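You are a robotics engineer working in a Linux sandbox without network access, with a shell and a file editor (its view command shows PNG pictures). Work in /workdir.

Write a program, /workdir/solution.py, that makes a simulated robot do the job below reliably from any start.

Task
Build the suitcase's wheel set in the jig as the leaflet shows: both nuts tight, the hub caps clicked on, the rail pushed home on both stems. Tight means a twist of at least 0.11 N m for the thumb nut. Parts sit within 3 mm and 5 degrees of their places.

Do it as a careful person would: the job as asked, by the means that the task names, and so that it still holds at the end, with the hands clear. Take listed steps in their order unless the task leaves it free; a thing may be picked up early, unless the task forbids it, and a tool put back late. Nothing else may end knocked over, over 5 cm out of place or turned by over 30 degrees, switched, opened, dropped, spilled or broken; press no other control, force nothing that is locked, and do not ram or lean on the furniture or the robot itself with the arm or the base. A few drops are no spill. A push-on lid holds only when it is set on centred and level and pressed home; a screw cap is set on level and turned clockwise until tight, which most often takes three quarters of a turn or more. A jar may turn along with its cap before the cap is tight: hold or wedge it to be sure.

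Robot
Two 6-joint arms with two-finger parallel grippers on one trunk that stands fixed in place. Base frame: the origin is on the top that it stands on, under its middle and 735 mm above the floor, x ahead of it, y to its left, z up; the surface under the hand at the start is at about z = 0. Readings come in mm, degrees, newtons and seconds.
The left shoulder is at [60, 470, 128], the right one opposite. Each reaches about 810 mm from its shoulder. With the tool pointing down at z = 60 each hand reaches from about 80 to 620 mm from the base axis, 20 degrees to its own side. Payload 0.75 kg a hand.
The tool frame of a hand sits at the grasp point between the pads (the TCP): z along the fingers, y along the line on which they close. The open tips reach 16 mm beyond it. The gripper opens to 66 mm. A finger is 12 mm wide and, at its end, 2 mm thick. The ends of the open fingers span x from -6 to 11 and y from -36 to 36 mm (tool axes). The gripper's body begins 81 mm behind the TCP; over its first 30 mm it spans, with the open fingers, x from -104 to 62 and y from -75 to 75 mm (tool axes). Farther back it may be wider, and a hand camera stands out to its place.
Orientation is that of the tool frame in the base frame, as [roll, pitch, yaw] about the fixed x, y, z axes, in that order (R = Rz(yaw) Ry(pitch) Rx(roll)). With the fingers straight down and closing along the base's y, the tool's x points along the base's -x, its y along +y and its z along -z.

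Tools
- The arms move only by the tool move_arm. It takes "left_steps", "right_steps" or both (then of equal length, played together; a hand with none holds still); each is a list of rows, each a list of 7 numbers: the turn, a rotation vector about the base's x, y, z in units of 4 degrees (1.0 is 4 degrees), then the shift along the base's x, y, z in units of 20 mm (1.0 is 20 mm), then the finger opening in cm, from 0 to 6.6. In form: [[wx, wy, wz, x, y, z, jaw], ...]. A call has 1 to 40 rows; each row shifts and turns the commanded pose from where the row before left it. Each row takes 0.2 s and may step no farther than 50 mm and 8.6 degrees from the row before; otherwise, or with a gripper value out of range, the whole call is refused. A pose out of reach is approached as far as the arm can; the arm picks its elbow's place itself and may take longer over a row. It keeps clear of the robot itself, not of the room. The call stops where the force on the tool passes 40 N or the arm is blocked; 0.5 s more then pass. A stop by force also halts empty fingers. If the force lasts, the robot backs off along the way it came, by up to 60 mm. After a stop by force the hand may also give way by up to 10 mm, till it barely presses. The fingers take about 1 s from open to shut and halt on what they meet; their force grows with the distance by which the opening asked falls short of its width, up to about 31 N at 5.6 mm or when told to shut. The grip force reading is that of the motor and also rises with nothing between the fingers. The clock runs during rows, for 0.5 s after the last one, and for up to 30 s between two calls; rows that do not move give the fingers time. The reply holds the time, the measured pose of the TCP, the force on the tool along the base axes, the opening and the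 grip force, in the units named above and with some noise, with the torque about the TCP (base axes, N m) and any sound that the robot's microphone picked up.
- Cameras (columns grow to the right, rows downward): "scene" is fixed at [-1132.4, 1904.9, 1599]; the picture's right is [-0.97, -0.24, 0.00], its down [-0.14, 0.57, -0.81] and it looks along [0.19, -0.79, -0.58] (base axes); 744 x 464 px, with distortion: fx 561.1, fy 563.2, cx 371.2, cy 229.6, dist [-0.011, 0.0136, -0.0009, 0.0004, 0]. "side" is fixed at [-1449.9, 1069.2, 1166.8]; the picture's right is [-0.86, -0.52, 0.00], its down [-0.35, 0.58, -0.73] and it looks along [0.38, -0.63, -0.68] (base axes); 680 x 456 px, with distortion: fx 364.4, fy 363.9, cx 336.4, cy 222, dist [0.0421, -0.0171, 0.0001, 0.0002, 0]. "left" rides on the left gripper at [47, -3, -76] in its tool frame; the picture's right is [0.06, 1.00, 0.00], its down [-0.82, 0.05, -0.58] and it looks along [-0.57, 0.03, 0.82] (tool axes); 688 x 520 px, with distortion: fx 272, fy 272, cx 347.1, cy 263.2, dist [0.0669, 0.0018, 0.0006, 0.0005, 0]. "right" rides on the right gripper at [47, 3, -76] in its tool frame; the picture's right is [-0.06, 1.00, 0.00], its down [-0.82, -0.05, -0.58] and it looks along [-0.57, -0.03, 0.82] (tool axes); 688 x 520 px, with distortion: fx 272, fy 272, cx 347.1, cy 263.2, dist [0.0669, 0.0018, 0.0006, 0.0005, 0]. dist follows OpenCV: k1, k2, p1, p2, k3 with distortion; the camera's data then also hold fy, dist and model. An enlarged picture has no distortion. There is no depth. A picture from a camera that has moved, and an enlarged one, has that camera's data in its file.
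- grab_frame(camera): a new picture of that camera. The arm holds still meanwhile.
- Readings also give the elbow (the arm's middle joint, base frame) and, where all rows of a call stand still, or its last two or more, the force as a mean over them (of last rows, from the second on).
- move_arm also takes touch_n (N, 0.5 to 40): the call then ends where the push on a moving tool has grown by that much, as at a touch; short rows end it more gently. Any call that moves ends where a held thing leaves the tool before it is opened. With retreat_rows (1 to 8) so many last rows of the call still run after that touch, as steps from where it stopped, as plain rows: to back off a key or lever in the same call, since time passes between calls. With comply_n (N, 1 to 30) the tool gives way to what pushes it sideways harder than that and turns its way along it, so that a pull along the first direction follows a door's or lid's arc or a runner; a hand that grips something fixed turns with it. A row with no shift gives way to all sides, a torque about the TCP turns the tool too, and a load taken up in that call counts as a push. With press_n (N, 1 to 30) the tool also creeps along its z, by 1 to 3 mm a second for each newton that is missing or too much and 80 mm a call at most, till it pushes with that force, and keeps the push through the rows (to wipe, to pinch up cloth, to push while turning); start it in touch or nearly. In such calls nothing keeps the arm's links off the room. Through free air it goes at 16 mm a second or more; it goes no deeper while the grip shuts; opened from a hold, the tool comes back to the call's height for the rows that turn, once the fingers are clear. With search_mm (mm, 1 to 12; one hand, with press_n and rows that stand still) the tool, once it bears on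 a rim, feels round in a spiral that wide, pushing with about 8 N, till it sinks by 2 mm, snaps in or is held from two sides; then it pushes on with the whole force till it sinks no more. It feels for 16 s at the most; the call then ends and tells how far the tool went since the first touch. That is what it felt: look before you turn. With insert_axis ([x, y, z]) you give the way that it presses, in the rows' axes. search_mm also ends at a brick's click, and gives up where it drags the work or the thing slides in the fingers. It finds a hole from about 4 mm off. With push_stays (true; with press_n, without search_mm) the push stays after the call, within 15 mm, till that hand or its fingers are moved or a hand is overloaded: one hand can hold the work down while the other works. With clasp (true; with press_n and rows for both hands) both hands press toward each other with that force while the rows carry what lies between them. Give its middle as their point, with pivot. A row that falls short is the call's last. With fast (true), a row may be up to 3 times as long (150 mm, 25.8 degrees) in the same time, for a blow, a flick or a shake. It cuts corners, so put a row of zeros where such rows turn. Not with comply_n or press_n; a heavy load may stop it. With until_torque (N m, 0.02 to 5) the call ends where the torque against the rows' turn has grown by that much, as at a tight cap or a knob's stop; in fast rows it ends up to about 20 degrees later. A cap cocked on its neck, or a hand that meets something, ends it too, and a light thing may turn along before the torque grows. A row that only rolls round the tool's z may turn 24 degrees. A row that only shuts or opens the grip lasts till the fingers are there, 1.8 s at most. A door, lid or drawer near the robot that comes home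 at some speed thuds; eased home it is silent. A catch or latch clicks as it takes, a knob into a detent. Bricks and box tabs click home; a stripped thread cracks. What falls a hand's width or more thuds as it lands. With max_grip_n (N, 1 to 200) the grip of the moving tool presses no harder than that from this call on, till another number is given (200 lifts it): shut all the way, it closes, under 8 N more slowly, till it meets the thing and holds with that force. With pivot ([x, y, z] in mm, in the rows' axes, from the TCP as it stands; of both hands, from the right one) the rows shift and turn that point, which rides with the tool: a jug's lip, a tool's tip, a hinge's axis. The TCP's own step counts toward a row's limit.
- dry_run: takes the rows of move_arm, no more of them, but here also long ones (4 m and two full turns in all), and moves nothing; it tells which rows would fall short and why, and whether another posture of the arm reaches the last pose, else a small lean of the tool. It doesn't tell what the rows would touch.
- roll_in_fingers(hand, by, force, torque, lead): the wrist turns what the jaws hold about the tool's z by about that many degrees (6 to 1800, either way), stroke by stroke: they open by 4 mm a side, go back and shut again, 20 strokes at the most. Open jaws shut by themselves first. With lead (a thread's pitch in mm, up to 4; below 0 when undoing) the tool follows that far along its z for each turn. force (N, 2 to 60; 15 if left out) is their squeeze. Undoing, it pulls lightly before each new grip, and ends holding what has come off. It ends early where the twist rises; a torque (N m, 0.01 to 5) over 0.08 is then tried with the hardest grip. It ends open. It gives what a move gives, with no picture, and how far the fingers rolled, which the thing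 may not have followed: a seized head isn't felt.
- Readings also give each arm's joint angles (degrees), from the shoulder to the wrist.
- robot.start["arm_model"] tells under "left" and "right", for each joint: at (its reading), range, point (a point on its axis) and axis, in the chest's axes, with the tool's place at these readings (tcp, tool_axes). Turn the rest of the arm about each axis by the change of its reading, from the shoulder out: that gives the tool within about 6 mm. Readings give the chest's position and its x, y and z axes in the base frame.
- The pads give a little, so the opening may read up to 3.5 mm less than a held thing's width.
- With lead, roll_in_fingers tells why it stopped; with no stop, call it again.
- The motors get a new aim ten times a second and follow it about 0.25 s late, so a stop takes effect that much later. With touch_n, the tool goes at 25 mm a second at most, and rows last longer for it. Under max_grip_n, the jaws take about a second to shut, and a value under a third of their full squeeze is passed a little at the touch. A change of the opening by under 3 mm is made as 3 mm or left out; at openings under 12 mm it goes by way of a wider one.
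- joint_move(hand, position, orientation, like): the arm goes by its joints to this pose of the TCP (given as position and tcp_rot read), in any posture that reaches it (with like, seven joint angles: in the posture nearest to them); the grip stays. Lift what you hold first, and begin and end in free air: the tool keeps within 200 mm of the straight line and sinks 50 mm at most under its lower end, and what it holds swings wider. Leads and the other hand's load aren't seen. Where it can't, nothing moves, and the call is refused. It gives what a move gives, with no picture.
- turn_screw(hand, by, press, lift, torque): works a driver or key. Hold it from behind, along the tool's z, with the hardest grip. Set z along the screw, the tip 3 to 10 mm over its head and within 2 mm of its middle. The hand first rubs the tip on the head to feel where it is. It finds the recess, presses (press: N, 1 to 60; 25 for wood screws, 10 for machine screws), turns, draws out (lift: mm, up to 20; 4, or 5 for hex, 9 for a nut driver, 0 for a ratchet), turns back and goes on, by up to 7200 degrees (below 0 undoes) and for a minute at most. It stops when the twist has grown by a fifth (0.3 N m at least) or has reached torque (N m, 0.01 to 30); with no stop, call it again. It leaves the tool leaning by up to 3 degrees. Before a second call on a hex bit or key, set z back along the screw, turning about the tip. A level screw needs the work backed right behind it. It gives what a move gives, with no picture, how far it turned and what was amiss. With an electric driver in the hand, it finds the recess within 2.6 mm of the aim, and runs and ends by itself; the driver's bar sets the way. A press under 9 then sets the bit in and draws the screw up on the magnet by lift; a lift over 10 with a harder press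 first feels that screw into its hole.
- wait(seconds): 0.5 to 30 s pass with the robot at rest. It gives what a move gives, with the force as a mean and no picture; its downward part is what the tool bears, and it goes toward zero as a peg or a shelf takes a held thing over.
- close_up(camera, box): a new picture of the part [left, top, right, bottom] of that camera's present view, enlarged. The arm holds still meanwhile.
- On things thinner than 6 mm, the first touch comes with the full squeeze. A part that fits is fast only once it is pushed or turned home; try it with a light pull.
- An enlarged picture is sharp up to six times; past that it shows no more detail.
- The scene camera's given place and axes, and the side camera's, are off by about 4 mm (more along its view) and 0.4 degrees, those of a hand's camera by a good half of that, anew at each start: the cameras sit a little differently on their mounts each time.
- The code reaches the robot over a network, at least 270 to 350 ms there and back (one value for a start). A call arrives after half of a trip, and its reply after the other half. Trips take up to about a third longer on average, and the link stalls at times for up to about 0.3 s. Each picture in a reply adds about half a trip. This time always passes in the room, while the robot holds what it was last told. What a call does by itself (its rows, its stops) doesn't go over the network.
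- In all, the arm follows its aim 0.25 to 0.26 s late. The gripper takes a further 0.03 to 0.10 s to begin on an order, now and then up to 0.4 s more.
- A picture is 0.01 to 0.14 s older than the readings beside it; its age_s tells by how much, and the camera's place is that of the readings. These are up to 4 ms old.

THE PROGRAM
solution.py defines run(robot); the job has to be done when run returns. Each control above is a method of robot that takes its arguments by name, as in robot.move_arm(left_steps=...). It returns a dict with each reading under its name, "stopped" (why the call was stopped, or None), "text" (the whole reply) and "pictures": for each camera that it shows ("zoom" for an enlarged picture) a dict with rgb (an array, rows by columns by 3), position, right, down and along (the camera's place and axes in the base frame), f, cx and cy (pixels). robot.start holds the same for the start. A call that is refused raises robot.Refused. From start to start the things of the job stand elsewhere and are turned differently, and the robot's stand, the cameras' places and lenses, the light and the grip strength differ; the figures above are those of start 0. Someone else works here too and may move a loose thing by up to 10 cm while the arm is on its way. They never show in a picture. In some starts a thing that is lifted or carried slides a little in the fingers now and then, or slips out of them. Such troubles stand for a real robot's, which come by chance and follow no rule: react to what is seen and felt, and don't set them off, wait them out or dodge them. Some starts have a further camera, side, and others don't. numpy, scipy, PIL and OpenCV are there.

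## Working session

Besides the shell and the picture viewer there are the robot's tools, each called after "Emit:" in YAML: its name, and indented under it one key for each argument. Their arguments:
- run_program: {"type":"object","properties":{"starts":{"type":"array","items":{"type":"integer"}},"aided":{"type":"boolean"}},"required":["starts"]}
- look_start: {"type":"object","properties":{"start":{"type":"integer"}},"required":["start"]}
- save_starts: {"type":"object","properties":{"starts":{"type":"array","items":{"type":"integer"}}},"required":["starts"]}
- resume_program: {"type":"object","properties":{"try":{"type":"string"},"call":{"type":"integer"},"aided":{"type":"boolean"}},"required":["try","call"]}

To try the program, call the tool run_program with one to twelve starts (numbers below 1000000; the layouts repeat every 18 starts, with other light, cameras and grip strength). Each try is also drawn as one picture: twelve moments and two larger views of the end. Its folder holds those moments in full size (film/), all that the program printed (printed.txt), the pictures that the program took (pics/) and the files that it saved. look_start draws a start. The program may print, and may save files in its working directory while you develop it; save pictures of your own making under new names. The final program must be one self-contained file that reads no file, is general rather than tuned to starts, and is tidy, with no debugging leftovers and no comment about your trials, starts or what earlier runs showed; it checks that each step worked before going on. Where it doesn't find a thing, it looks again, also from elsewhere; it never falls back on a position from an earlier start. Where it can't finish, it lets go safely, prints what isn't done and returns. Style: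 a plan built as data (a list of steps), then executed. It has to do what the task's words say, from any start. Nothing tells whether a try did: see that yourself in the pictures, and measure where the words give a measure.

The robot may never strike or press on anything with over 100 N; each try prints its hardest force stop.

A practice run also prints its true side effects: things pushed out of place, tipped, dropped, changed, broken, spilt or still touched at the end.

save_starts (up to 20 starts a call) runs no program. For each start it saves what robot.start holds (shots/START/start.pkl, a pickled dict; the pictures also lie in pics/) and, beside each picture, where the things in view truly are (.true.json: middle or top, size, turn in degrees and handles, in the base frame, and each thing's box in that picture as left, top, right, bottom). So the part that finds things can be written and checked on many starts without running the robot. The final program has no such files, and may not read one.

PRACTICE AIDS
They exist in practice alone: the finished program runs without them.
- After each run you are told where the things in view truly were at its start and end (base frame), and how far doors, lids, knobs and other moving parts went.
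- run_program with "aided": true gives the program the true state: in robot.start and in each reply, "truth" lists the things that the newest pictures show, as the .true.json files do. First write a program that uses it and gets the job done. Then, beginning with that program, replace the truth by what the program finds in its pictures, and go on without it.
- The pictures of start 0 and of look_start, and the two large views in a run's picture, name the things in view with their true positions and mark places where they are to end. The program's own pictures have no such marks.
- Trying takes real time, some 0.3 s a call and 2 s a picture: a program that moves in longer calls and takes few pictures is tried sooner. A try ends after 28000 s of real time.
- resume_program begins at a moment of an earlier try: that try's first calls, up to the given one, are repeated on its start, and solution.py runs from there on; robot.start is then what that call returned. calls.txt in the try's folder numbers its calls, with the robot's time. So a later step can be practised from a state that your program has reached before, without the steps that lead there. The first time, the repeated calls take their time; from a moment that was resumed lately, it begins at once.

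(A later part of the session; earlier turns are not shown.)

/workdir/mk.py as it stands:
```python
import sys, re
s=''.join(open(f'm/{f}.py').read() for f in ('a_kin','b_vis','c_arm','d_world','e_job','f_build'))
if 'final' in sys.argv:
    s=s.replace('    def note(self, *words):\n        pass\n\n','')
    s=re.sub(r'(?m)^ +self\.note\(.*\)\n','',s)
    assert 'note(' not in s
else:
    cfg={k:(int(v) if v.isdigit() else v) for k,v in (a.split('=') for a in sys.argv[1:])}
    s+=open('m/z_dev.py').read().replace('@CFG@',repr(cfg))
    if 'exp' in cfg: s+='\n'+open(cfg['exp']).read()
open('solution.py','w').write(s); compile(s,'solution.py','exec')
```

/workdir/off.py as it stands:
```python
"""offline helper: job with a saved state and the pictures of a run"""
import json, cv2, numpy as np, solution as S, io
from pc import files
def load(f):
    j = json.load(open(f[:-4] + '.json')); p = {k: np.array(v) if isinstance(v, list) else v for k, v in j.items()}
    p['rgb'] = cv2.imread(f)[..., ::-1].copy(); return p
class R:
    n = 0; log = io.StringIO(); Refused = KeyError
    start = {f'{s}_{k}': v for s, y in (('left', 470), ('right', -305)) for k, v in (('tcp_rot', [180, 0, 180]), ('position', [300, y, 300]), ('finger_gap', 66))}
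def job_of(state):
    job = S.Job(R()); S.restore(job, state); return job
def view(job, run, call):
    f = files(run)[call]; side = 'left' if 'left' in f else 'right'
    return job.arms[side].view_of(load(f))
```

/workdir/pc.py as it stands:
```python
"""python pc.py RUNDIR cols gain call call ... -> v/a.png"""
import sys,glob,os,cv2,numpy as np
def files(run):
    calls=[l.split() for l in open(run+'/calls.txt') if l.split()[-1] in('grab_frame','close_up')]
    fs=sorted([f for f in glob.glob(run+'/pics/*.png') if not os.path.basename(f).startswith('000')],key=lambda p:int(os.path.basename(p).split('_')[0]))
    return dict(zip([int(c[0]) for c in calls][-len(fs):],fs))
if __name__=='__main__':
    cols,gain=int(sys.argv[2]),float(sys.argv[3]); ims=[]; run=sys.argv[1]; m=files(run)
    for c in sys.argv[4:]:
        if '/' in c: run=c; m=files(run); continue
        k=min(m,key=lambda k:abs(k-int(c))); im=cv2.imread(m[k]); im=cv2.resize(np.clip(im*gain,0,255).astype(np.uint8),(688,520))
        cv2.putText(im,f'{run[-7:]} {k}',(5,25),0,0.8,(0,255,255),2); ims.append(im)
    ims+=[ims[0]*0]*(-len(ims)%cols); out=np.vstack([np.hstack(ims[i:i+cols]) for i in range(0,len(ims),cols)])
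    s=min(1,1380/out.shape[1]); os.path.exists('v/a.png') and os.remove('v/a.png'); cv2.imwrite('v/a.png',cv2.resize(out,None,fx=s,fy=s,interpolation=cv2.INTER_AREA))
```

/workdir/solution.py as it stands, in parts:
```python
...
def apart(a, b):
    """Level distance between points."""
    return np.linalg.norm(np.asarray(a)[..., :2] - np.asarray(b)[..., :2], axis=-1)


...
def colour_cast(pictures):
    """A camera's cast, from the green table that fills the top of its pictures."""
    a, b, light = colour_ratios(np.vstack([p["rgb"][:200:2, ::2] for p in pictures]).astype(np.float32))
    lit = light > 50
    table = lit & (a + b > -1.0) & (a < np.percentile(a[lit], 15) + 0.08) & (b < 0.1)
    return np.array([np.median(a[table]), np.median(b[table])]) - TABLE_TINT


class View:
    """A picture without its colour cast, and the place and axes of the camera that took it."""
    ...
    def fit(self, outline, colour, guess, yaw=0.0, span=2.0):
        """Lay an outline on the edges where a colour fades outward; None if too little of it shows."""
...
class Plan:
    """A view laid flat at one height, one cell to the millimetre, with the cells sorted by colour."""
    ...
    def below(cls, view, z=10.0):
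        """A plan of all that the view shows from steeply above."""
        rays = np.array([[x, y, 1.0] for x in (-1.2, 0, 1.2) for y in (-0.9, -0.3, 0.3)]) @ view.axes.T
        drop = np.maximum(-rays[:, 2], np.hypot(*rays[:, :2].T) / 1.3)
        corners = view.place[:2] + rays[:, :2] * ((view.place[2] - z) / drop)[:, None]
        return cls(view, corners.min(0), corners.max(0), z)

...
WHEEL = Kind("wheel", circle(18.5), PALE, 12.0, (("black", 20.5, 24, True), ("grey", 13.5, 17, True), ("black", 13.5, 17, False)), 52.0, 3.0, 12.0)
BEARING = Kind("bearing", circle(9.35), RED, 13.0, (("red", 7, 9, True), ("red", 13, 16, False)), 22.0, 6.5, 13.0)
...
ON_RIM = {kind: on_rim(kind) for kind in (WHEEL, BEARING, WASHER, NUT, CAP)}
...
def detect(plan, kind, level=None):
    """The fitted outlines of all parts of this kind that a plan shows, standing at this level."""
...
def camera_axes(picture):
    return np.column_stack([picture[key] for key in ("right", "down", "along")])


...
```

Emit:
run_program:
  starts: [212,213,214,215,216,217,218,219,220,221,222,223]

```text
start 212: the program ran to its end; ended at 1933 s after 1068 calls; force stops 0; side effects: none; picture: runs/062_start212/film.png
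truly, at the start (base frame, mm): wheel axle middle [324.0, -318.0, 31.0], turned 93.0 degrees; wheel bearing middle [475.0, -248.0, 7.0], turned 32.0 degrees; suitcase wheel middle [272.0, -2.0, 6.0], turned 4.0 degrees; wheel bearing middle [510.0, 162.0, 7.0], turned -128.0 degrees; suitcase wheel middle [191.0, 157.0, 6.0], turned 150.0 degrees; castor leg middle [458.0, 8.0, 7.0], turned -97.0 degrees; wheel washer middle [408.0, -385.0, 20.0], turned -72.0 degrees; wheel axle middle [314.0, -405.0, 31.0], turned 178.0 degrees; wheel bearing middle [493.0, 81.0, 7.0], turned 107.0 degrees; suitcase wheel middle [122.0, -94.0, 6.0], turned 101.0 degrees; wheel bearing middle [453.0, -175.0, 7.0], turned 71.0 degrees; suitcase wheel middle [403.0, 97.0, 6.0], turned -174.0 degrees; castor leg middle [330.0, 86.0, 7.0], turned 0.0 degrees; wheel washer middle [427.0, -444.0, 20.0], turned -72.0 degrees; castor rail middle [224.0, -188.0, 22.0], turned -88.0 degrees; thumb nut middle [191.0, -453.0, 5.0], turned -72.0 degrees
truly, at the end (base frame, mm): wheel axle middle [375.0, -94.0, 43.0], turned 29.0 degrees; wheel bearing middle [375.0, -244.0, 27.0], turned 6.0 degrees; suitcase wheel middle [375.0, -94.0, 26.0], turned -65.0 degrees; wheel bearing middle [376.0, -94.0, 53.0], turned 110.0 degrees; suitcase wheel middle [376.0, -244.0, 52.0], turned 66.0 degrees; castor leg middle [343.0, -100.0, 40.0], turned -91.0 degrees; wheel washer middle [375.0, -244.0, 61.0], turned 179.0 degrees; wheel axle middle [375.0, -244.0, 43.0], turned 147.0 degrees; wheel bearing middle [375.0, -244.0, 53.0], turned -11.0 degrees; suitcase wheel middle [376.0, -244.0, 26.0], turned 13.0 degrees; wheel bearing middle [376.0, -94.0, 27.0], turned 31.0 degrees; suitcase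 wheel middle [376.0, -94.0, 52.0], turned 96.0 degrees; castor leg middle [343.0, -250.0, 40.0], turned -91.0 degrees; wheel washer middle [376.0, -94.0, 61.0], turned 177.0 degrees; castor rail middle [313.0, -180.0, 40.0], turned -90.0 degrees; thumb nut middle [375.0, -244.0, 68.0], turned 51.0 degrees
The wheel set is built.

start 213: the program ran to its end; ended at 1940 s after 1074 calls; force stops 0; side effects: none; picture: runs/062_start213/film.png
truly, at the start (base frame, mm): wheel axle middle [333.0, -404.0, 31.0], turned 25.0 degrees; wheel bearing middle [458.0, -180.0, 7.0], turned -74.0 degrees; suitcase wheel middle [286.0, 8.0, 6.0], turned 162.0 degrees; wheel bearing middle [468.0, 6.0, 7.0], turned -23.0 degrees; suitcase wheel middle [210.0, 143.0, 6.0], turned 23.0 degrees; castor leg middle [371.0, 47.0, 7.0], turned 163.0 degrees; wheel washer middle [401.0, -389.0, 20.0], turned -87.0 degrees; wheel axle middle [304.0, -459.0, 31.0], turned 169.0 degrees; wheel bearing middle [231.0, -468.0, 7.0], turned -13.0 degrees; suitcase wheel middle [107.0, 3.0, 6.0], turned 165.0 degrees; wheel bearing middle [522.0, -452.0, 7.0], turned 102.0 degrees; suitcase wheel middle [334.0, 149.0, 6.0], turned -68.0 degrees; castor leg middle [538.0, 179.0, 7.0], turned -108.0 degrees; wheel washer middle [404.0, -450.0, 20.0], turned -87.0 degrees; castor rail middle [98.0, -148.0, 22.0], turned 116.0 degrees; thumb nut middle [469.0, -319.0, 5.0], turned 135.0 degrees
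truly, at the end (base frame, mm): wheel axle middle [375.0, -94.0, 43.0], turned 29.0 degrees; suitcase wheel middle [375.0, -95.0, 26.0], turned 94.0 degrees; wheel bearing middle [374.0, -95.0, 53.0], turned -125.0 degrees; suitcase wheel middle [375.0, -244.0, 52.0], turned -57.0 degrees; castor leg middle [343.0, -250.0, 40.0], turned -91.0 degrees; wheel washer middle [374.0, -95.0, 61.0], turned -177.0 degrees; wheel axle middle [375.0, -244.0, 43.0], turned 150.0 degrees; wheel bearing middle [375.0, -244.0, 27.0], turned 0.0 degrees; suitcase wheel middle [375.0, -243.0, 26.0], turned 125.0 degrees; wheel bearing middle [375.0, -94.0, 27.0], turned 97.0 degrees; suitcase wheel middle [375.0, -94.0, 52.0], turned -152.0 degrees; castor leg middle [342.0, -100.0, 40.0], turned -91.0 degrees; wheel washer middle [376.0, -244.0, 61.0], turned -180.0 degrees; castor rail middle [312.0, -180.0, 40.0], turned 90.0 degrees; thumb nut middle [375.0, -94.0, 68.0], turned -98.0 degrees; hub cap middle [375.0, -244.0, 71.0], turned -67.0 degrees
Setback in 'leg 2': the leg is not in the fingers.
The wheel set is built.

start 214: the program ran to its end; ended at 1957 s after 1063 calls; force stops 0; side effects: none; picture: runs/062_start214/film.png
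truly, at the start (base frame, mm): wheel axle middle [155.0, -145.0, 31.0], turned -93.0 degrees; wheel bearing middle [485.0, -221.0, 7.0], turned 92.0 degrees; suitcase wheel middle [473.0, 171.0, 6.0], turned 137.0 degrees; wheel bearing middle [372.0, -336.0, 7.0], turned 96.0 degrees; suitcase wheel middle [336.0, 2.0, 6.0], turned -167.0 degrees; castor leg middle [462.0, -111.0, 7.0], turned 101.0 degrees; wheel washer middle [390.0, -397.0, 20.0], turned -111.0 degrees; wheel axle middle [483.0, -336.0, 31.0], turned 155.0 degrees; wheel bearing middle [394.0, 149.0, 7.0], turned -160.0 degrees; suitcase wheel middle [82.0, -108.0, 6.0], turned 64.0 degrees; wheel bearing middle [462.0, -47.0, 7.0], turned -9.0 degrees; suitcase wheel middle [116.0, -16.0, 6.0], turned -13.0 degrees; castor leg middle [462.0, 38.0, 7.0], turned 119.0 degrees; wheel washer middle [368.0, -455.0, 20.0], turned -111.0 degrees; castor rail middle [210.0, -175.0, 22.0], turned -88.0 degrees; thumb nut middle [503.0, -410.0, 5.0], turned 59.0 degrees
truly, at the end (base frame, mm): wheel bearing middle [375.0, -94.0, 27.0], turned 1.0 degrees; suitcase wheel middle [376.0, -94.0, 52.0], turned 35.0 degrees; wheel bearing middle [375.0, -244.0, 27.0], turned 77.0 degrees; suitcase wheel middle [376.0, -244.0, 52.0], turned 130.0 degrees; castor leg middle [343.0, -250.0, 40.0], turned -91.0 degrees; wheel washer middle [375.0, -94.0, 61.0], turned -170.0 degrees; wheel axle middle [375.0, -94.0, 43.0], turned 148.0 degrees; wheel bearing middle [375.0, -94.0, 53.0], turned 89.0 degrees; suitcase wheel middle [376.0, -244.0, 26.0], turned -26.0 degrees; wheel bearing middle [375.0, -244.0, 53.0], turned -52.0 degrees; suitcase wheel middle [375.0, -94.0, 26.0], turned -129.0 degrees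; castor leg middle [343.0, -100.0, 40.0], turned -91.0 degrees; castor rail middle [313.0, -180.0, 40.0], turned -90.0 degrees; thumb nut middle [375.0, -94.0, 68.0], turned -165.0 degrees; hub cap middle [375.0, -94.0, 71.0], turned -139.0 degrees; thumb nut middle [375.0, -244.0, 68.0], turned 163.0 degrees
The wheel set is built.

start 215: the program ran to its end; ended at 2203 s after 1142 calls; force stops 0; side effects: none; picture: runs/062_start215/film.png
truly, at the start (base frame, mm): wheel axle middle [335.0, -410.0, 31.0], turned 10.0 degrees; wheel bearing middle [337.0, -342.0, 7.0], turned 72.0 degrees; suitcase wheel middle [119.0, 151.0, 6.0], turned -64.0 degrees; wheel bearing middle [487.0, -340.0, 7.0], turned -11.0 degrees; suitcase wheel middle [131.0, 71.0, 6.0], turned -172.0 degrees; castor leg middle [393.0, 52.0, 7.0], turned -68.0 degrees; wheel washer middle [414.0, -388.0, 20.0], turned -94.0 degrees; wheel axle middle [431.0, -252.0, 31.0], turned 43.0 degrees; wheel bearing middle [520.0, 87.0, 7.0], turned 78.0 degrees; suitcase wheel middle [133.0, -21.0, 6.0], turned 106.0 degrees; wheel bearing middle [229.0, -303.0, 7.0], turned 22.0 degrees; suitcase wheel middle [599.0, 139.0, 6.0], turned -28.0 degrees; castor leg middle [277.0, 58.0, 7.0], turned -142.0 degrees; wheel washer middle [410.0, -450.0, 20.0], turned -94.0 degrees; castor rail middle [93.0, -211.0, 22.0], turned -147.0 degrees; thumb nut middle [249.0, -355.0, 5.0], turned 161.0 degrees
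truly, at the end (base frame, mm): wheel axle middle [375.0, -244.0, 43.0], turned 27.0 degrees; wheel bearing middle [375.0, -94.0, 27.0], turned 37.0 degrees; suitcase wheel middle [376.0, -244.0, 52.0], turned -151.0 degrees; wheel bearing middle [375.0, -244.0, 53.0], turned -36.0 degrees; suitcase wheel middle [375.0, -94.0, 26.0], turned 97.0 degrees; castor leg middle [343.0, -100.0, 40.0], turned -91.0 degrees; wheel washer middle [376.0, -94.0, 61.0], turned 5.0 degrees; wheel axle middle [375.0, -94.0, 43.0], turned -152.0 degrees; wheel bearing middle [376.0, -94.0, 53.0], turned -42.0 degrees; suitcase wheel middle [376.0, -244.0, 26.0], turned 16.0 degrees; suitcase wheel middle [376.0, -94.0, 52.0], turned -131.0 degrees; castor leg middle [343.0, -250.0, 40.0], turned -91.0 degrees; wheel washer middle [376.0, -244.0, 61.0], turned -68.0 degrees; castor rail middle [313.0, -180.0, 40.0], turned -90.0 degrees; thumb nut middle [375.0, -94.0, 68.0], turned -77.0 degrees; hub cap middle [375.0, -244.0, 71.0], turned -73.0 degrees
Setback in 'lower wheel 2': the wheel has tilted in the fingers.
Setback in 'upper wheel 1': the wheel has tilted in the fingers.
Setback in 'upper wheel 1': the wheel has tilted in the fingers.
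The wheel set is built.

start 216: the program ran to its end; ended at 2009 s after 1061 calls; force stops 0; side effects: none; picture: runs/062_start216/film.png
truly, at the start (base frame, mm): wheel axle middle [218.0, -242.0, 31.0], turned -92.0 degrees; wheel bearing middle [515.0, 189.0, 7.0], turned -99.0 degrees; suitcase wheel middle [609.0, 58.0, 6.0], turned 13.0 degrees; suitcase wheel middle [147.0, -38.0, 6.0], turned -86.0 degrees; castor leg middle [363.0, 32.0, 7.0], turned -95.0 degrees; wheel washer middle [428.0, -366.0, 20.0], turned -103.0 degrees; wheel axle middle [541.0, -476.0, 31.0], turned 143.0 degrees; suitcase wheel middle [227.0, 38.0, 6.0], turned 140.0 degrees; wheel bearing middle [459.0, 11.0, 7.0], turned -26.0 degrees; suitcase wheel middle [467.0, -89.0, 6.0], turned -60.0 degrees; castor leg middle [127.0, 65.0, 7.0], turned 6.0 degrees; wheel washer middle [414.0, -426.0, 20.0], turned -103.0 degrees; castor rail middle [110.0, -256.0, 22.0], turned 77.0 degrees; thumb nut middle [302.0, -342.0, 5.0], turned 116.0 degrees; hub cap middle [467.0, -493.0, 6.0], turned 48.0 degrees; hub cap middle [279.0, -466.0, 6.0], turned -3.0 degrees
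truly, at the end (base frame, mm): wheel axle middle [375.0, -244.0, 43.0], turned -153.0 degrees; wheel bearing middle [376.0, -94.0, 53.0], turned 137.0 degrees; suitcase wheel middle [375.0, -94.0, 52.0], turned -98.0 degrees; suitcase wheel middle [376.0, -245.0, 26.0], turned -172.0 degrees; castor leg middle [343.0, -100.0, 40.0], turned -91.0 degrees; wheel washer middle [376.0, -94.0, 61.0], turned -174.0 degrees; suitcase wheel middle [375.0, -94.0, 26.0], turned 60.0 degrees; wheel bearing middle [375.0, -94.0, 27.0], turned -83.0 degrees; suitcase wheel middle [375.0, -244.0, 52.0], turned -103.0 degrees; castor leg middle [343.0, -250.0, 40.0], turned -91.0 degrees; wheel washer middle [375.0, -244.0, 61.0], turned 164.0 degrees; castor rail middle [313.0, -180.0, 40.0], turned 90.0 degrees; hub cap middle [375.0, -94.0, 71.0], turned 46.0 degrees; thumb nut middle [375.0, -94.0, 68.0], turned -128.0 degrees; hub cap middle [375.0, -244.0, 71.0], turned -3.0 degrees; washer rest middle [419.0, -396.0, 13.0], turned -104.0 degrees
Setback in 'rail behind the stems': the rail keeps moving.
The wheel set is built.

start 217: the program ran to its end; ended at 1615 s after 910 calls; force stops 1, the hardest at 40 N; side effects: none; picture: runs/062_start217/film.png
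truly, at the start (base frame, mm): wheel axle middle [221.0, -328.0, 31.0], turned -161.0 degrees; suitcase wheel middle [126.0, -14.0, 6.0], turned -64.0 degrees; wheel bearing middle [558.0, 96.0, 7.0], turned 67.0 degrees; suitcase wheel middle [249.0, 36.0, 6.0], turned -1.0 degrees; castor leg middle [471.0, 173.0, 7.0], turned -148.0 degrees; wheel washer middle [352.0, -370.0, 20.0], turned -88.0 degrees; wheel axle middle [413.0, -328.0, 31.0], turned -58.0 degrees; wheel bearing middle [478.0, -231.0, 7.0], turned 75.0 degrees; suitcase wheel middle [129.0, -104.0, 6.0], turned 32.0 degrees; wheel bearing middle [450.0, -14.0, 7.0], turned -155.0 degrees; suitcase wheel middle [323.0, 49.0, 6.0], turned -96.0 degrees; castor leg middle [427.0, 49.0, 7.0], turned -107.0 degrees; wheel washer middle [354.0, -432.0, 20.0], turned -88.0 degrees; castor rail middle [86.0, -185.0, 22.0], turned -173.0 degrees; hub cap middle [429.0, -392.0, 6.0], turned -135.0 degrees; thumb nut middle [480.0, -172.0, 5.0], turned 163.0 degrees
truly, at the end (base frame, mm): wheel axle middle [375.0, -244.0, 43.0], turned 150.0 degrees; suitcase wheel middle [375.0, -95.0, 26.0], turned -146.0 degrees; wheel bearing middle [176.0, 27.0, 14.0], turned 30.0 degrees; suitcase wheel middle [376.0, -244.0, 52.0], turned -70.0 degrees; castor leg middle [343.0, -100.0, 40.0], turned -90.0 degrees; wheel washer middle [352.0, -370.0, 20.0], turned -88.0 degrees; wheel axle middle [375.0, -94.0, 43.0], turned -90.0 degrees; wheel bearing middle [376.0, -244.0, 27.0], turned 53.0 degrees; suitcase wheel middle [376.0, -244.0, 26.0], turned -48.0 degrees; suitcase wheel middle [176.0, 28.0, 6.0], turned -82.0 degrees; castor leg middle [343.0, -250.0, 40.0], turned -90.0 degrees; wheel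 washer middle [354.0, -432.0, 20.0], turned -88.0 degrees; castor rail middle [86.0, -185.0, 22.0], turned -173.0 degrees; hub cap middle [429.0, -392.0, 6.0], turned -135.0 degrees; thumb nut middle [480.0, -172.0, 5.0], turned 163.0 degrees; hub cap middle [154.0, -277.0, 6.0], turned -27.0 degrees
Setback in 'upper bearing 2': the right arm stopped short: stopped in row 6 (right hand): the force on the tool passed its limit at 40 N (the readings are from after the stop); the commanded pose is now the measured one.
Setback in 'upper bearing 2': the wheel has been moved.
Setback in 'upper bearing 2': found the bearing on its rim instead.
Setback in 'upper bearing 2': the bearing on its rim is not in the fingers.
Setback in 'upper bearing 2': the bearing on its rim is not in the fingers.
Setback in 'upper bearing 2': the bearing on its rim is not in the fingers.
Setback in 'upper bearing 2': found the bearing instead.
Setback in 'upper bearing 2': found the bearing on its rim instead.
Setback in 'upper bearing 2': found the bearing instead.
Setback in 'upper bearing 2': found the bearing on its rim instead.
Stopped: found the bearing on its rim instead. Not done: upper bearing 2, upper wheel 2, washer 1, washer 2, thumb nut 1, thumb nut 2, hub cap 1, hub cap 2, rail behind the stems, rail home.

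start 218: the program ran to its end; ended at 1999 s after 1039 calls; force stops 0; side effects: none; picture: runs/062_start218/film.png
truly, at the start (base frame, mm): wheel axle middle [394.0, -454.0, 31.0], turned -56.0 degrees; wheel bearing middle [490.0, -211.0, 7.0], turned -54.0 degrees; suitcase wheel middle [138.0, -64.0, 6.0], turned 48.0 degrees; wheel bearing middle [268.0, -16.0, 7.0], turned 168.0 degrees; suitcase wheel middle [274.0, 43.0, 6.0], turned -167.0 degrees; castor leg middle [421.0, 46.0, 7.0], turned -14.0 degrees; wheel washer middle [480.0, -405.0, 20.0], turned -80.0 degrees; wheel axle middle [345.0, -462.0, 31.0], turned 5.0 degrees; wheel bearing middle [267.0, -360.0, 7.0], turned -165.0 degrees; suitcase wheel middle [455.0, 157.0, 6.0], turned 66.0 degrees; suitcase wheel middle [299.0, 138.0, 6.0], turned -70.0 degrees; castor leg middle [144.0, 156.0, 7.0], turned 99.0 degrees; wheel washer middle [491.0, -466.0, 20.0], turned -80.0 degrees; castor rail middle [212.0, -192.0, 22.0], turned -89.0 degrees; hub cap middle [218.0, -480.0, 6.0], turned 137.0 degrees; thumb nut middle [461.0, -321.0, 5.0], turned 3.0 degrees
truly, at the end (base frame, mm): wheel axle middle [375.0, -94.0, 43.0], turned -34.0 degrees; wheel bearing middle [375.0, -244.0, 53.0], turned -85.0 degrees; suitcase wheel middle [375.0, -244.0, 26.0], turned -38.0 degrees; suitcase wheel middle [375.0, -94.0, 26.0], turned 119.0 degrees; castor leg middle [343.0, -100.0, 40.0], turned -91.0 degrees; wheel washer middle [376.0, -244.0, 61.0], turned -10.0 degrees; wheel axle middle [375.0, -244.0, 43.0], turned 27.0 degrees; wheel bearing middle [375.0, -244.0, 27.0], turned 161.0 degrees; suitcase wheel middle [376.0, -94.0, 52.0], turned -30.0 degrees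; wheel bearing middle [375.0, -94.0, 53.0], turned 123.0 degrees; suitcase wheel middle [375.0, -244.0, 52.0], turned -153.0 degrees; castor leg middle [343.0, -250.0, 40.0], turned -91.0 degrees; wheel washer middle [375.0, -94.0, 61.0], turned 168.0 degrees; castor rail middle [312.0, -180.0, 40.0], turned -90.0 degrees; hub cap middle [375.0, -244.0, 71.0], turned 136.0 degrees; thumb nut middle [375.0, -94.0, 68.0], turned 129.0 degrees
Setback in 'hub cap 1': the cap is not in the fingers.
The wheel set is built.

start 219: the program ran to its end; ended at 2125 s after 1176 calls; force stops 0; side effects: none; picture: runs/062_start219/film.png
truly, at the start (base frame, mm): wheel axle middle [485.0, -297.0, 31.0], turned 120.0 degrees; suitcase wheel middle [358.0, 9.0, 6.0], turned -4.0 degrees; wheel bearing middle [498.0, -209.0, 7.0], turned -138.0 degrees; suitcase wheel middle [536.0, 167.0, 6.0], turned 93.0 degrees; castor leg middle [375.0, 81.0, 7.0], turned -80.0 degrees; wheel washer middle [405.0, -389.0, 20.0], turned -90.0 degrees; wheel axle middle [304.0, -465.0, 31.0], turned 78.0 degrees; suitcase wheel middle [268.0, 106.0, 6.0], turned 145.0 degrees; wheel bearing middle [395.0, -319.0, 7.0], turned -46.0 degrees; suitcase wheel middle [122.0, 72.0, 6.0], turned -100.0 degrees; castor leg middle [488.0, 86.0, 7.0], turned 65.0 degrees; wheel washer middle [405.0, -451.0, 20.0], turned -90.0 degrees; castor rail middle [130.0, -114.0, 22.0], turned 90.0 degrees; thumb nut middle [523.0, -494.0, 5.0], turned 64.0 degrees; hub cap middle [228.0, -410.0, 6.0], turned 86.0 degrees; thumb nut middle [481.0, -395.0, 5.0], turned -135.0 degrees
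truly, at the end (base frame, mm): suitcase wheel middle [376.0, -94.0, 26.0], turned -66.0 degrees; suitcase wheel middle [376.0, -94.0, 52.0], turned -9.0 degrees; castor leg middle [343.0, -250.0, 40.0], turned -91.0 degrees; wheel washer middle [376.0, -94.0, 61.0], turned -4.0 degrees; wheel axle middle [375.0, -244.0, 43.0], turned 87.0 degrees; suitcase wheel middle [376.0, -244.0, 52.0], turned 75.0 degrees; wheel bearing middle [375.0, -94.0, 27.0], turned -136.0 degrees; suitcase wheel middle [375.0, -244.0, 26.0], turned 167.0 degrees; castor leg middle [343.0, -100.0, 40.0], turned -91.0 degrees; wheel washer middle [375.0, -244.0, 61.0], turned 178.0 degrees; castor rail middle [313.0, -180.0, 40.0], turned 90.0 degrees; thumb nut middle [375.0, -94.0, 68.0], turned -148.0 degrees; hub cap middle [375.0, -244.0, 71.0], turned 69.0 degrees; hub cap middle [375.0, -94.0, 71.0], turned 84.0 degrees; washer rest middle [403.0, -421.0, 13.0], turned -90.0 degrees; fan stand middle [330.0, 495.0, 91.0], turned -90.0 degrees
The wheel set is built.

start 220: the program ran to its end; ended at 1881 s after 1040 calls; force stops 1, the hardest at 43 N; side effects: none; picture: runs/062_start220/film.png
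truly, at the start (base frame, mm): wheel axle middle [268.0, -382.0, 31.0], turned -85.0 degrees; wheel bearing middle [379.0, 113.0, 7.0], turned 12.0 degrees; suitcase wheel middle [451.0, -120.0, 6.0], turned -79.0 degrees; wheel bearing middle [514.0, 128.0, 7.0], turned 179.0 degrees; suitcase wheel middle [268.0, 152.0, 6.0], turned -154.0 degrees; castor leg middle [402.0, 12.0, 7.0], turned 40.0 degrees; wheel washer middle [370.0, -427.0, 20.0], turned -91.0 degrees; wheel axle middle [431.0, -408.0, 31.0], turned -146.0 degrees; wheel bearing middle [119.0, -162.0, 7.0], turned -85.0 degrees; suitcase wheel middle [162.0, -29.0, 6.0], turned -7.0 degrees; wheel bearing middle [457.0, -264.0, 7.0], turned -43.0 degrees; suitcase wheel middle [246.0, -3.0, 6.0], turned -94.0 degrees; castor leg middle [400.0, 163.0, 7.0], turned 93.0 degrees; wheel washer middle [369.0, -489.0, 20.0], turned -91.0 degrees; castor rail middle [218.0, -203.0, 22.0], turned -91.0 degrees; thumb nut middle [172.0, -125.0, 5.0], turned -159.0 degrees
truly, at the end (base frame, mm): wheel axle middle [375.0, -244.0, 43.0], turned -93.0 degrees; suitcase wheel middle [375.0, -244.0, 52.0], turned -101.0 degrees; wheel bearing middle [375.0, -94.0, 53.0], turned 65.0 degrees; suitcase wheel middle [376.0, -93.0, 52.0], turned 123.0 degrees; castor leg middle [343.0, -250.0, 40.0], turned -91.0 degrees; wheel washer middle [375.0, -94.0, 61.0], turned 167.0 degrees; wheel axle middle [375.0, -94.0, 43.0], turned -153.0 degrees; wheel bearing middle [375.0, -244.0, 27.0], turned -130.0 degrees; suitcase wheel middle [376.0, -244.0, 26.0], turned -72.0 degrees; wheel bearing middle [375.0, -94.0, 27.0], turned -84.0 degrees; suitcase wheel middle [376.0, -94.0, 26.0], turned -175.0 degrees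; castor leg middle [343.0, -100.0, 40.0], turned -91.0 degrees; wheel washer middle [375.0, -244.0, 61.0], turned 150.0 degrees; castor rail middle [312.0, -180.0, 40.0], turned -90.0 degrees; thumb nut middle [375.0, -94.0, 68.0], turned -40.0 degrees; hub cap middle [375.0, -94.0, 71.0], turned -166.0 degrees
Setback in 'leg 2': the leg is not in the fingers.
The wheel set is built.

start 221: the program ran to its end; ended at 1452 s after 769 calls; force stops 0; side effects: none; picture: runs/062_start221/film.png
truly, at the start (base frame, mm): wheel axle middle [271.0, -344.0, 31.0], turned -99.0 degrees; wheel bearing middle [363.0, 150.0, 7.0], turned 98.0 degrees; suitcase wheel middle [173.0, 75.0, 6.0], turned -44.0 degrees; wheel bearing middle [483.0, -184.0, 7.0], turned 155.0 degrees; suitcase wheel middle [106.0, -77.0, 6.0], turned -39.0 degrees; castor leg middle [472.0, -9.0, 7.0], turned 69.0 degrees; wheel washer middle [356.0, -433.0, 20.0], turned -82.0 degrees; wheel axle middle [463.0, -236.0, 31.0], turned -62.0 degrees; wheel bearing middle [331.0, -351.0, 7.0], turned 135.0 degrees; suitcase wheel middle [489.0, -109.0, 6.0], turned -89.0 degrees; wheel bearing middle [219.0, -306.0, 7.0], turned -42.0 degrees; suitcase wheel middle [270.0, 136.0, 6.0], turned 139.0 degrees; castor leg middle [350.0, 8.0, 7.0], turned 118.0 degrees; wheel washer middle [365.0, -494.0, 20.0], turned -82.0 degrees; castor rail middle [201.0, -174.0, 22.0], turned -77.0 degrees; thumb nut middle [464.0, -347.0, 5.0], turned -102.0 degrees
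truly, at the end (base frame, mm): wheel axle middle [375.0, -244.0, 43.0], turned -90.0 degrees; wheel bearing middle [363.0, 150.0, 7.0], turned 98.0 degrees; suitcase wheel middle [255.0, 14.0, 6.0], turned -4.0 degrees; wheel bearing middle [483.0, -184.0, 7.0], turned 155.0 degrees; suitcase wheel middle [376.0, -244.0, 26.0], turned -123.0 degrees; castor leg middle [472.0, -9.0, 7.0], turned 69.0 degrees; wheel washer middle [356.0, -433.0, 20.0], turned -82.0 degrees; wheel axle middle [375.0, -119.0, 24.0], turned 5.0 degrees; wheel bearing middle [255.0, 13.0, 13.0], turned -124.0 degrees; suitcase wheel middle [489.0, -109.0, 6.0], turned -89.0 degrees; wheel bearing middle [375.0, -243.0, 27.0], turned -88.0 degrees; suitcase wheel middle [270.0, 136.0, 6.0], turned 139.0 degrees; castor leg middle [350.0, 8.0, 7.0], turned 118.0 degrees; wheel washer middle [365.0, -494.0, 20.0], turned -82.0 degrees; castor rail middle [201.0, -174.0, 22.0], turned -77.0 degrees; thumb nut middle [464.0, -347.0, 5.0], turned -102.0 degrees
Setback in 'lower wheel 2': the wheel is not down on its seat.
Setback in 'lower wheel 2': the wheel sticks on the axle.
Setback in 'lower wheel 2': the wheel sticks on the axle.
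Setback in 'lower wheel 2': the wheel sticks on the axle.
Setback in 'lower wheel 2': the wheel sticks on the axle.
Setback in 'lower wheel 2': the wheel sticks on the axle.
Setback in 'lower wheel 2': the wheel sticks on the axle.
Setback in 'lower wheel 2': the wheel sticks on the axle.
Setback in 'lower wheel 2': the wheel sticks on the axle.
Setback in 'lower wheel 2': the wheel sticks on the axle.
Stopped: the wheel sticks on the axle. Not done: lower wheel 2, leg 1, leg 2, upper bearing 1, upper wheel 1, upper bearing 2, upper wheel 2, washer 1, washer 2, thumb nut 1, thumb nut 2, hub cap 1, hub cap 2, rail behind the stems, rail home.

start 222: the program ran to its end; ended at 1909 s after 1002 calls; force stops 0; side effects: none; picture: runs/062_start222/film.png
truly, at the start (base frame, mm): wheel axle middle [63.0, -264.0, 31.0], turned -180.0 degrees; wheel bearing middle [448.0, -79.0, 7.0], turned 153.0 degrees; suitcase wheel middle [291.0, 7.0, 6.0], turned -15.0 degrees; wheel bearing middle [221.0, -271.0, 7.0], turned -72.0 degrees; suitcase wheel middle [207.0, 20.0, 6.0], turned -116.0 degrees; castor leg middle [398.0, 65.0, 7.0], turned -89.0 degrees; wheel washer middle [483.0, -366.0, 20.0], turned -108.0 degrees; wheel axle middle [212.0, -445.0, 31.0], turned -12.0 degrees; wheel bearing middle [287.0, 76.0, 7.0], turned -85.0 degrees; suitcase wheel middle [536.0, 55.0, 6.0], turned 179.0 degrees; suitcase wheel middle [224.0, 158.0, 6.0], turned 161.0 degrees; castor leg middle [414.0, 142.0, 7.0], turned -65.0 degrees; wheel washer middle [464.0, -425.0, 20.0], turned -108.0 degrees; castor rail middle [121.0, -139.0, 22.0], turned -97.0 degrees; thumb nut middle [337.0, -469.0, 5.0], turned -87.0 degrees; hub cap middle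 [113.0, -356.0, 6.0], turned -93.0 degrees
truly, at the end (base frame, mm): wheel axle middle [375.0, -94.0, 43.0], turned 90.0 degrees; wheel bearing middle [376.0, -244.0, 53.0], turned 127.0 degrees; suitcase wheel middle [376.0, -94.0, 26.0], turned -82.0 degrees; wheel bearing middle [376.0, -244.0, 27.0], turned -130.0 degrees; suitcase wheel middle [376.0, -244.0, 26.0], turned 165.0 degrees; castor leg middle [343.0, -250.0, 40.0], turned -91.0 degrees; wheel washer middle [376.0, -94.0, 61.0], turned 18.0 degrees; wheel axle middle [375.0, -244.0, 43.0], turned -32.0 degrees; wheel bearing middle [376.0, -94.0, 53.0], turned -173.0 degrees; suitcase wheel middle [375.0, -94.0, 52.0], turned 81.0 degrees; wheel bearing middle [376.0, -94.0, 27.0], turned 113.0 degrees; suitcase wheel middle [376.0, -244.0, 52.0], turned 75.0 degrees; castor leg middle [343.0, -100.0, 40.0], turned -91.0 degrees; wheel washer middle [376.0, -244.0, 61.0], turned -162.0 degrees; castor rail middle [313.0, -180.0, 40.0], turned -90.0 degrees; thumb nut middle [375.0, -244.0, 68.0], turned 49.0 degrees
The wheel set is built.

start 223: the program ran to its end; ended at 2022 s after 1110 calls; force stops 0; side effects: none; picture: runs/062_start223/film.png
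truly, at the start (base frame, mm): wheel axle middle [242.0, -445.0, 31.0], turned -58.0 degrees; wheel bearing middle [560.0, 121.0, 7.0], turned -71.0 degrees; suitcase wheel middle [247.0, 14.0, 6.0], turned -91.0 degrees; wheel bearing middle [254.0, 78.0, 7.0], turned 48.0 degrees; suitcase wheel middle [177.0, 103.0, 6.0], turned -46.0 degrees; castor leg middle [365.0, 4.0, 7.0], turned -100.0 degrees; wheel washer middle [492.0, -309.0, 20.0], turned -90.0 degrees; wheel axle middle [193.0, -497.0, 31.0], turned 108.0 degrees; wheel bearing middle [465.0, -244.0, 7.0], turned 149.0 degrees; suitcase wheel middle [114.0, -40.0, 6.0], turned 76.0 degrees; wheel bearing middle [329.0, -335.0, 7.0], turned 25.0 degrees; suitcase wheel middle [272.0, 154.0, 6.0], turned -59.0 degrees; castor leg middle [432.0, 134.0, 7.0], turned -14.0 degrees; wheel washer middle [492.0, -371.0, 20.0], turned -90.0 degrees; castor rail middle [212.0, -135.0, 22.0], turned -96.0 degrees; thumb nut middle [275.0, -358.0, 5.0], turned -115.0 degrees
truly, at the end (base frame, mm): wheel axle middle [375.0, -94.0, 43.0], turned -32.0 degrees; wheel bearing middle [376.0, -94.0, 53.0], turned 164.0 degrees; suitcase wheel middle [375.0, -94.0, 26.0], turned -164.0 degrees; suitcase wheel middle [376.0, -244.0, 52.0], turned -124.0 degrees; castor leg middle [343.0, -250.0, 40.0], turned -91.0 degrees; wheel washer middle [376.0, -94.0, 61.0], turned -177.0 degrees; wheel axle middle [375.0, -244.0, 43.0], turned 87.0 degrees; suitcase wheel middle [375.0, -245.0, 26.0], turned -14.0 degrees; suitcase wheel middle [376.0, -94.0, 52.0], turned -142.0 degrees; castor leg middle [343.0, -100.0, 40.0], turned -91.0 degrees; castor rail middle [313.0, -180.0, 40.0], turned -90.0 degrees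; thumb nut middle [375.0, -94.0, 68.0], turned 6.0 degrees; hub cap middle [375.0, -244.0, 71.0], turned -164.0 degrees; hub cap middle [375.0, -94.0, 71.0], turned 143.0 degrees; fan stand middle [330.0, 495.0, 91.0], turned -90.0 degrees; domed guard middle [290.0, 300.0, 24.0], turned -94.0 degrees
The wheel set is built.
```

```bash
cd /workdir && cat > cs.sh <<'EOF'
#!/bin/bash
# cs.sh rundir from to : call pattern
awk -v a=$2 -v b=$3 '$1>=a && $1<=b {c=substr($NF,1,1); if (($1-a)%50==0) printf "\n%d ", $1; else if (($1-a)%10==0) printf " "; printf "%s", c}' runs/$1/calls.txt; echo
EOF
chmod +x cs.sh; ./cs.sh 062_start221 200 500; ./cs.sh 062_start217 600 910; python - <<'EOF'
from pc import files
m = files('runs/062_start221'); print([(k, 'z' if 'zoom' in f else 'g') for k, f in m.items() if 250 < k < 420])
EOF
```

```text
200 mmmmmmmmmm mjmcmmmmmm mmmmmmmmjm cmmmmmmmmm mmmmmmmmmm
250 mmmmmcmcdd mjmgmmmmcd mmgmjmcmmm mmmmmmmmmm mmmcmmmmmm
300 mmmmcdmgmm mmcmjmcmmm mmmmmmmmmm mcmcdmjmgm mmmmcdmmgm
350 jmcmmmmmmm mmmmmmmmmc mmmmmmmmmm mmmmmcdmgm mmmmcmjmcm
400 mmmmmmmmmm mmmmcmcmmj mgmmgmgjmg mgmjmmmmmc mmcmmmmmmm
450 mmmmjmmmmm mmmmjmgmmm mmmmcmmcmm mmmmmmmmmm mjmmmmmmmm
500 m

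600 mmmcmjmgmm cmmmmmmmmm mmmdmjmmmm mmmmmmcmjm gmmcddmmgm
650 jmgmgmmgjm gmmgmgmjmg mgmdddmgmj mgmgmmgjmg mgmmgmjmdj
700 mdmgmmgjmm mmmmmmmmjm dddmdmdmdm gmmmmmmmjm ddmgmjmgmg
750 mmgjmgmgmm gmjmmmmmmm mmmjddmdjm dddmdddmdd dmddmgmmgm
800 jmdddddmgm jmgmgmmgmg jmgmmgmmdd mdjmdddddm ddmdddjmdd
850 mdmdmgddmj mdmdmdmdmd mdmdmddmgm jmgmmddddd dmgmjmgmgm
900 mgjmgmmgmj m
[(255, 'z'), (257, 'z'), (263, 'g'), (268, 'z'), (272, 'g'), (276, 'z'), (293, 'z'), (304, 'z'), (307, 'g'), (312, 'z'), (316, 'z'), (331, 'z'), (333, 'z'), (338, 'g'), (344, 'z'), (348, 'g'), (352, 'z'), (369, 'z'), (385, 'z'), (388, 'g'), (394, 'z'), (398, 'z'), (414, 'z'), (416, 'z')]
```

```bash
cd /workdir && python pc.py runs/062_start221 4 1.3 352 369 385 388 394 398 414 416 421 424 426 429
```

```text
(no output)
```

View /workdir/v/a.png

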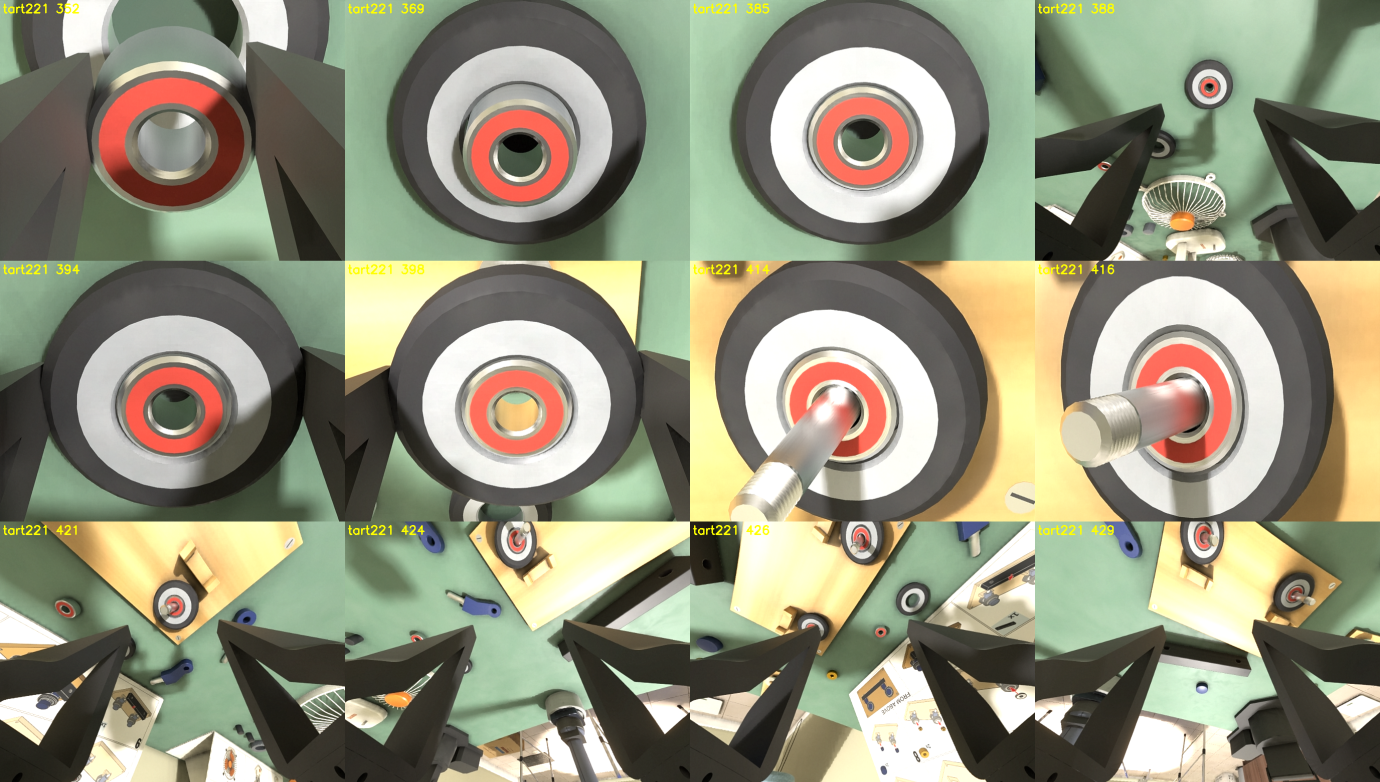

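```bash
cd /workdir && cat > x/peek.py <<'EOF'
def run(robot):
    r = robot.grab_frame(camera="right"); T = r['truth']; T = T.get('things', T) if isinstance(T, dict) else T
    p = robot.wait(seconds=0.5); print(p['right_position'], p['right_tcp_rot'], p['right_finger_gap'])
    for t in T:
        if 'centre' in t and abs(t['centre'][0] - p['right_position'][0]) < 80 and abs(t['centre'][1] - p['right_position'][1]) < 80: print(t['name'], t['centre'], t.get('foot_top_z'), t.get('tilt'))
EOF
cp x/peek.py solution.py
```

```text
(no output)
```

Emit:
resume_program:
  try: "062_start221"
  call: 416
  aided: true

```text
start 221: the program ran to its end; ended at 789 s after 2 calls; force stops 0; side effects: none; picture: runs/063_start221/film.png
truly, at the start (base frame, mm): wheel axle middle [271.0, -344.0, 31.0], turned -99.0 degrees; wheel bearing middle [363.0, 150.0, 7.0], turned 98.0 degrees; suitcase wheel middle [173.0, 75.0, 6.0], turned -44.0 degrees; wheel bearing middle [483.0, -184.0, 7.0], turned 155.0 degrees; suitcase wheel middle [106.0, -77.0, 6.0], turned -39.0 degrees; castor leg middle [472.0, -9.0, 7.0], turned 69.0 degrees; wheel washer middle [356.0, -433.0, 20.0], turned -82.0 degrees; wheel axle middle [463.0, -236.0, 31.0], turned -62.0 degrees; wheel bearing middle [331.0, -351.0, 7.0], turned 135.0 degrees; suitcase wheel middle [489.0, -109.0, 6.0], turned -89.0 degrees; wheel bearing middle [219.0, -306.0, 7.0], turned -42.0 degrees; suitcase wheel middle [270.0, 136.0, 6.0], turned 139.0 degrees; castor leg middle [350.0, 8.0, 7.0], turned 118.0 degrees; wheel washer middle [365.0, -494.0, 20.0], turned -82.0 degrees; castor rail middle [201.0, -174.0, 22.0], turned -77.0 degrees; thumb nut middle [464.0, -347.0, 5.0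], turned -102.0 degrees
truly, at the end (base frame, mm): wheel axle middle [375.0, -244.0, 43.0], turned -90.0 degrees; wheel bearing middle [363.0, 150.0, 7.0], turned 98.0 degrees; suitcase wheel middle [376.0, -96.0, 31.0], turned -17.0 degrees; wheel bearing middle [483.0, -184.0, 7.0], turned 155.0 degrees; suitcase wheel middle [376.0, -244.0, 26.0], turned -123.0 degrees; castor leg middle [472.0, -9.0, 7.0], turned 69.0 degrees; wheel washer middle [356.0, -433.0, 20.0], turned -82.0 degrees; wheel axle middle [376.0, -101.0, 46.0], turned -55.0 degrees; wheel bearing middle [375.0, -96.0, 31.0], turned -141.0 degrees; suitcase wheel middle [489.0, -109.0, 6.0], turned -89.0 degrees; wheel bearing middle [375.0, -243.0, 27.0], turned -88.0 degrees; suitcase wheel middle [270.0, 136.0, 6.0], turned 139.0 degrees; castor leg middle [350.0, 8.0, 7.0], turned 118.0 degrees; wheel washer middle [365.0, -494.0, 20.0], turned -82.0 degrees; castor rail middle [201.0, -174.0, 22.0], turned -77.0 degrees; thumb nut middle [464.0, -347.0, 5.0], turned -102.0 degrees
[414.4, -96.5, 108.5] [-179.9, -1.2, 179.8] 63.8
suitcase wheel [376.0, -96.0, 31.0] [15.0, 47.0] 18
wheel axle [376.0, -101.0, 46.0] [11.0, 81.0] 18
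wheel bearing [375.0, -96.0, 31.0] [20.0, 41.0] 15
suitcase wheel [489.0, -109.0, 6.0] [0.0, 12.0] 0
```

```bash
cd /workdir && cp final_v2.py solution.py; python pc.py runs/062_start217 4 1.3 580 590 603 610 636 640 643 648 690 703 730 743
```

```text
(no output)
```

View /workdir/v/a.png

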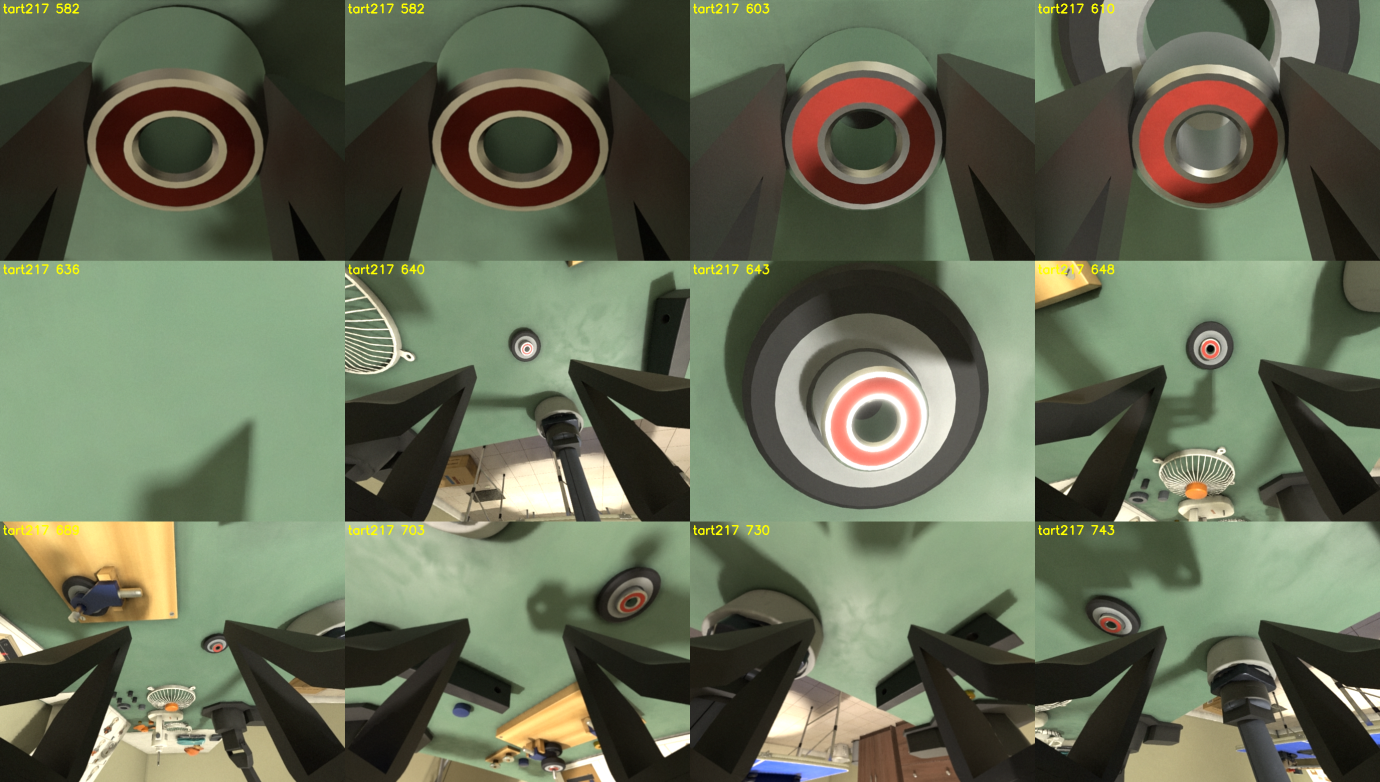

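```bash
cd /workdir && sed -n '398,414p' runs/062_start221/calls.txt | awk '{printf "%s:%s ", $1, $2}'; echo; python mk.py; cat > t_pr.py <<'EOF'
from off import *
import glob
run = 'runs/062_start217'; m = files(run)
cast = S.colour_cast([load(f) for f in sorted(glob.glob(f'{run}/pics/0[0-9][0-9]_right.png'))[1:22]])
def V(c):
    p = load(m[c]); return S.View(p, cast, p['position'], S.camera_axes(p))
v = V(643); g = v.place + v.axes[:, 2] * (12 - v.place[2]) / v.axes[2, 2]
hub = v.fit(S.WHEEL.outline, S.WHEEL.colour, g, 0, 4.0); print(hub)
for rise in (0, 4, 8, 10): print(rise, v.fit(S.BEARING.outline, S.BEARING.colour, hub.centre + [0, 0, 1 + rise], 0, 2.0))
for c in [k for k in m if 645 < k < 800 and 'right' in m[k]]:
    v = V(c); plan = S.Plan.below(v)
    print(c, [(f.centre[:2].round().tolist(), round(float(f.share), 2)) for f in S.detect(plan, S.ON_RIM[S.BEARING], 0) if S.apart(f.centre, (176, 27)) < 250], [f.centre[:2].round().tolist() for f in S.detect(plan, S.BEARING, 0)])
EOF
python t_pr.py; cp x/peek.py solution.py; sed -i 's/^    r = robot.grab_frame/    s = robot.start; print(s["right_position"], s["right_tcp_rot"], s["right_contact_force"], s["right_finger_gap"])\n&/' solution.py; cp solution.py x/peek.py
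```

```text
398:758.8 399:760.7 400:762.1 401:763.4 402:764.9 403:767.0 404:768.6 405:770.3 406:772.0 407:773.6 408:774.8 409:776.2 410:777.5 411:779.0 412:781.2 413:783.1 414:783.5 
NoneTraceback (most recent call last):
  File "/workdir/t_pr.py", line 9, in <module>
    for rise in (0, 4, 8, 10): print(rise, v.fit(S.BEARING.outline, S.BEARING.colour, hub.centre + [0, 0, 1 + rise], 0, 2.0))
                                                                                      ^^^^^^^^^^
AttributeError: 'NoneType' object has no attribute 'centre'
```

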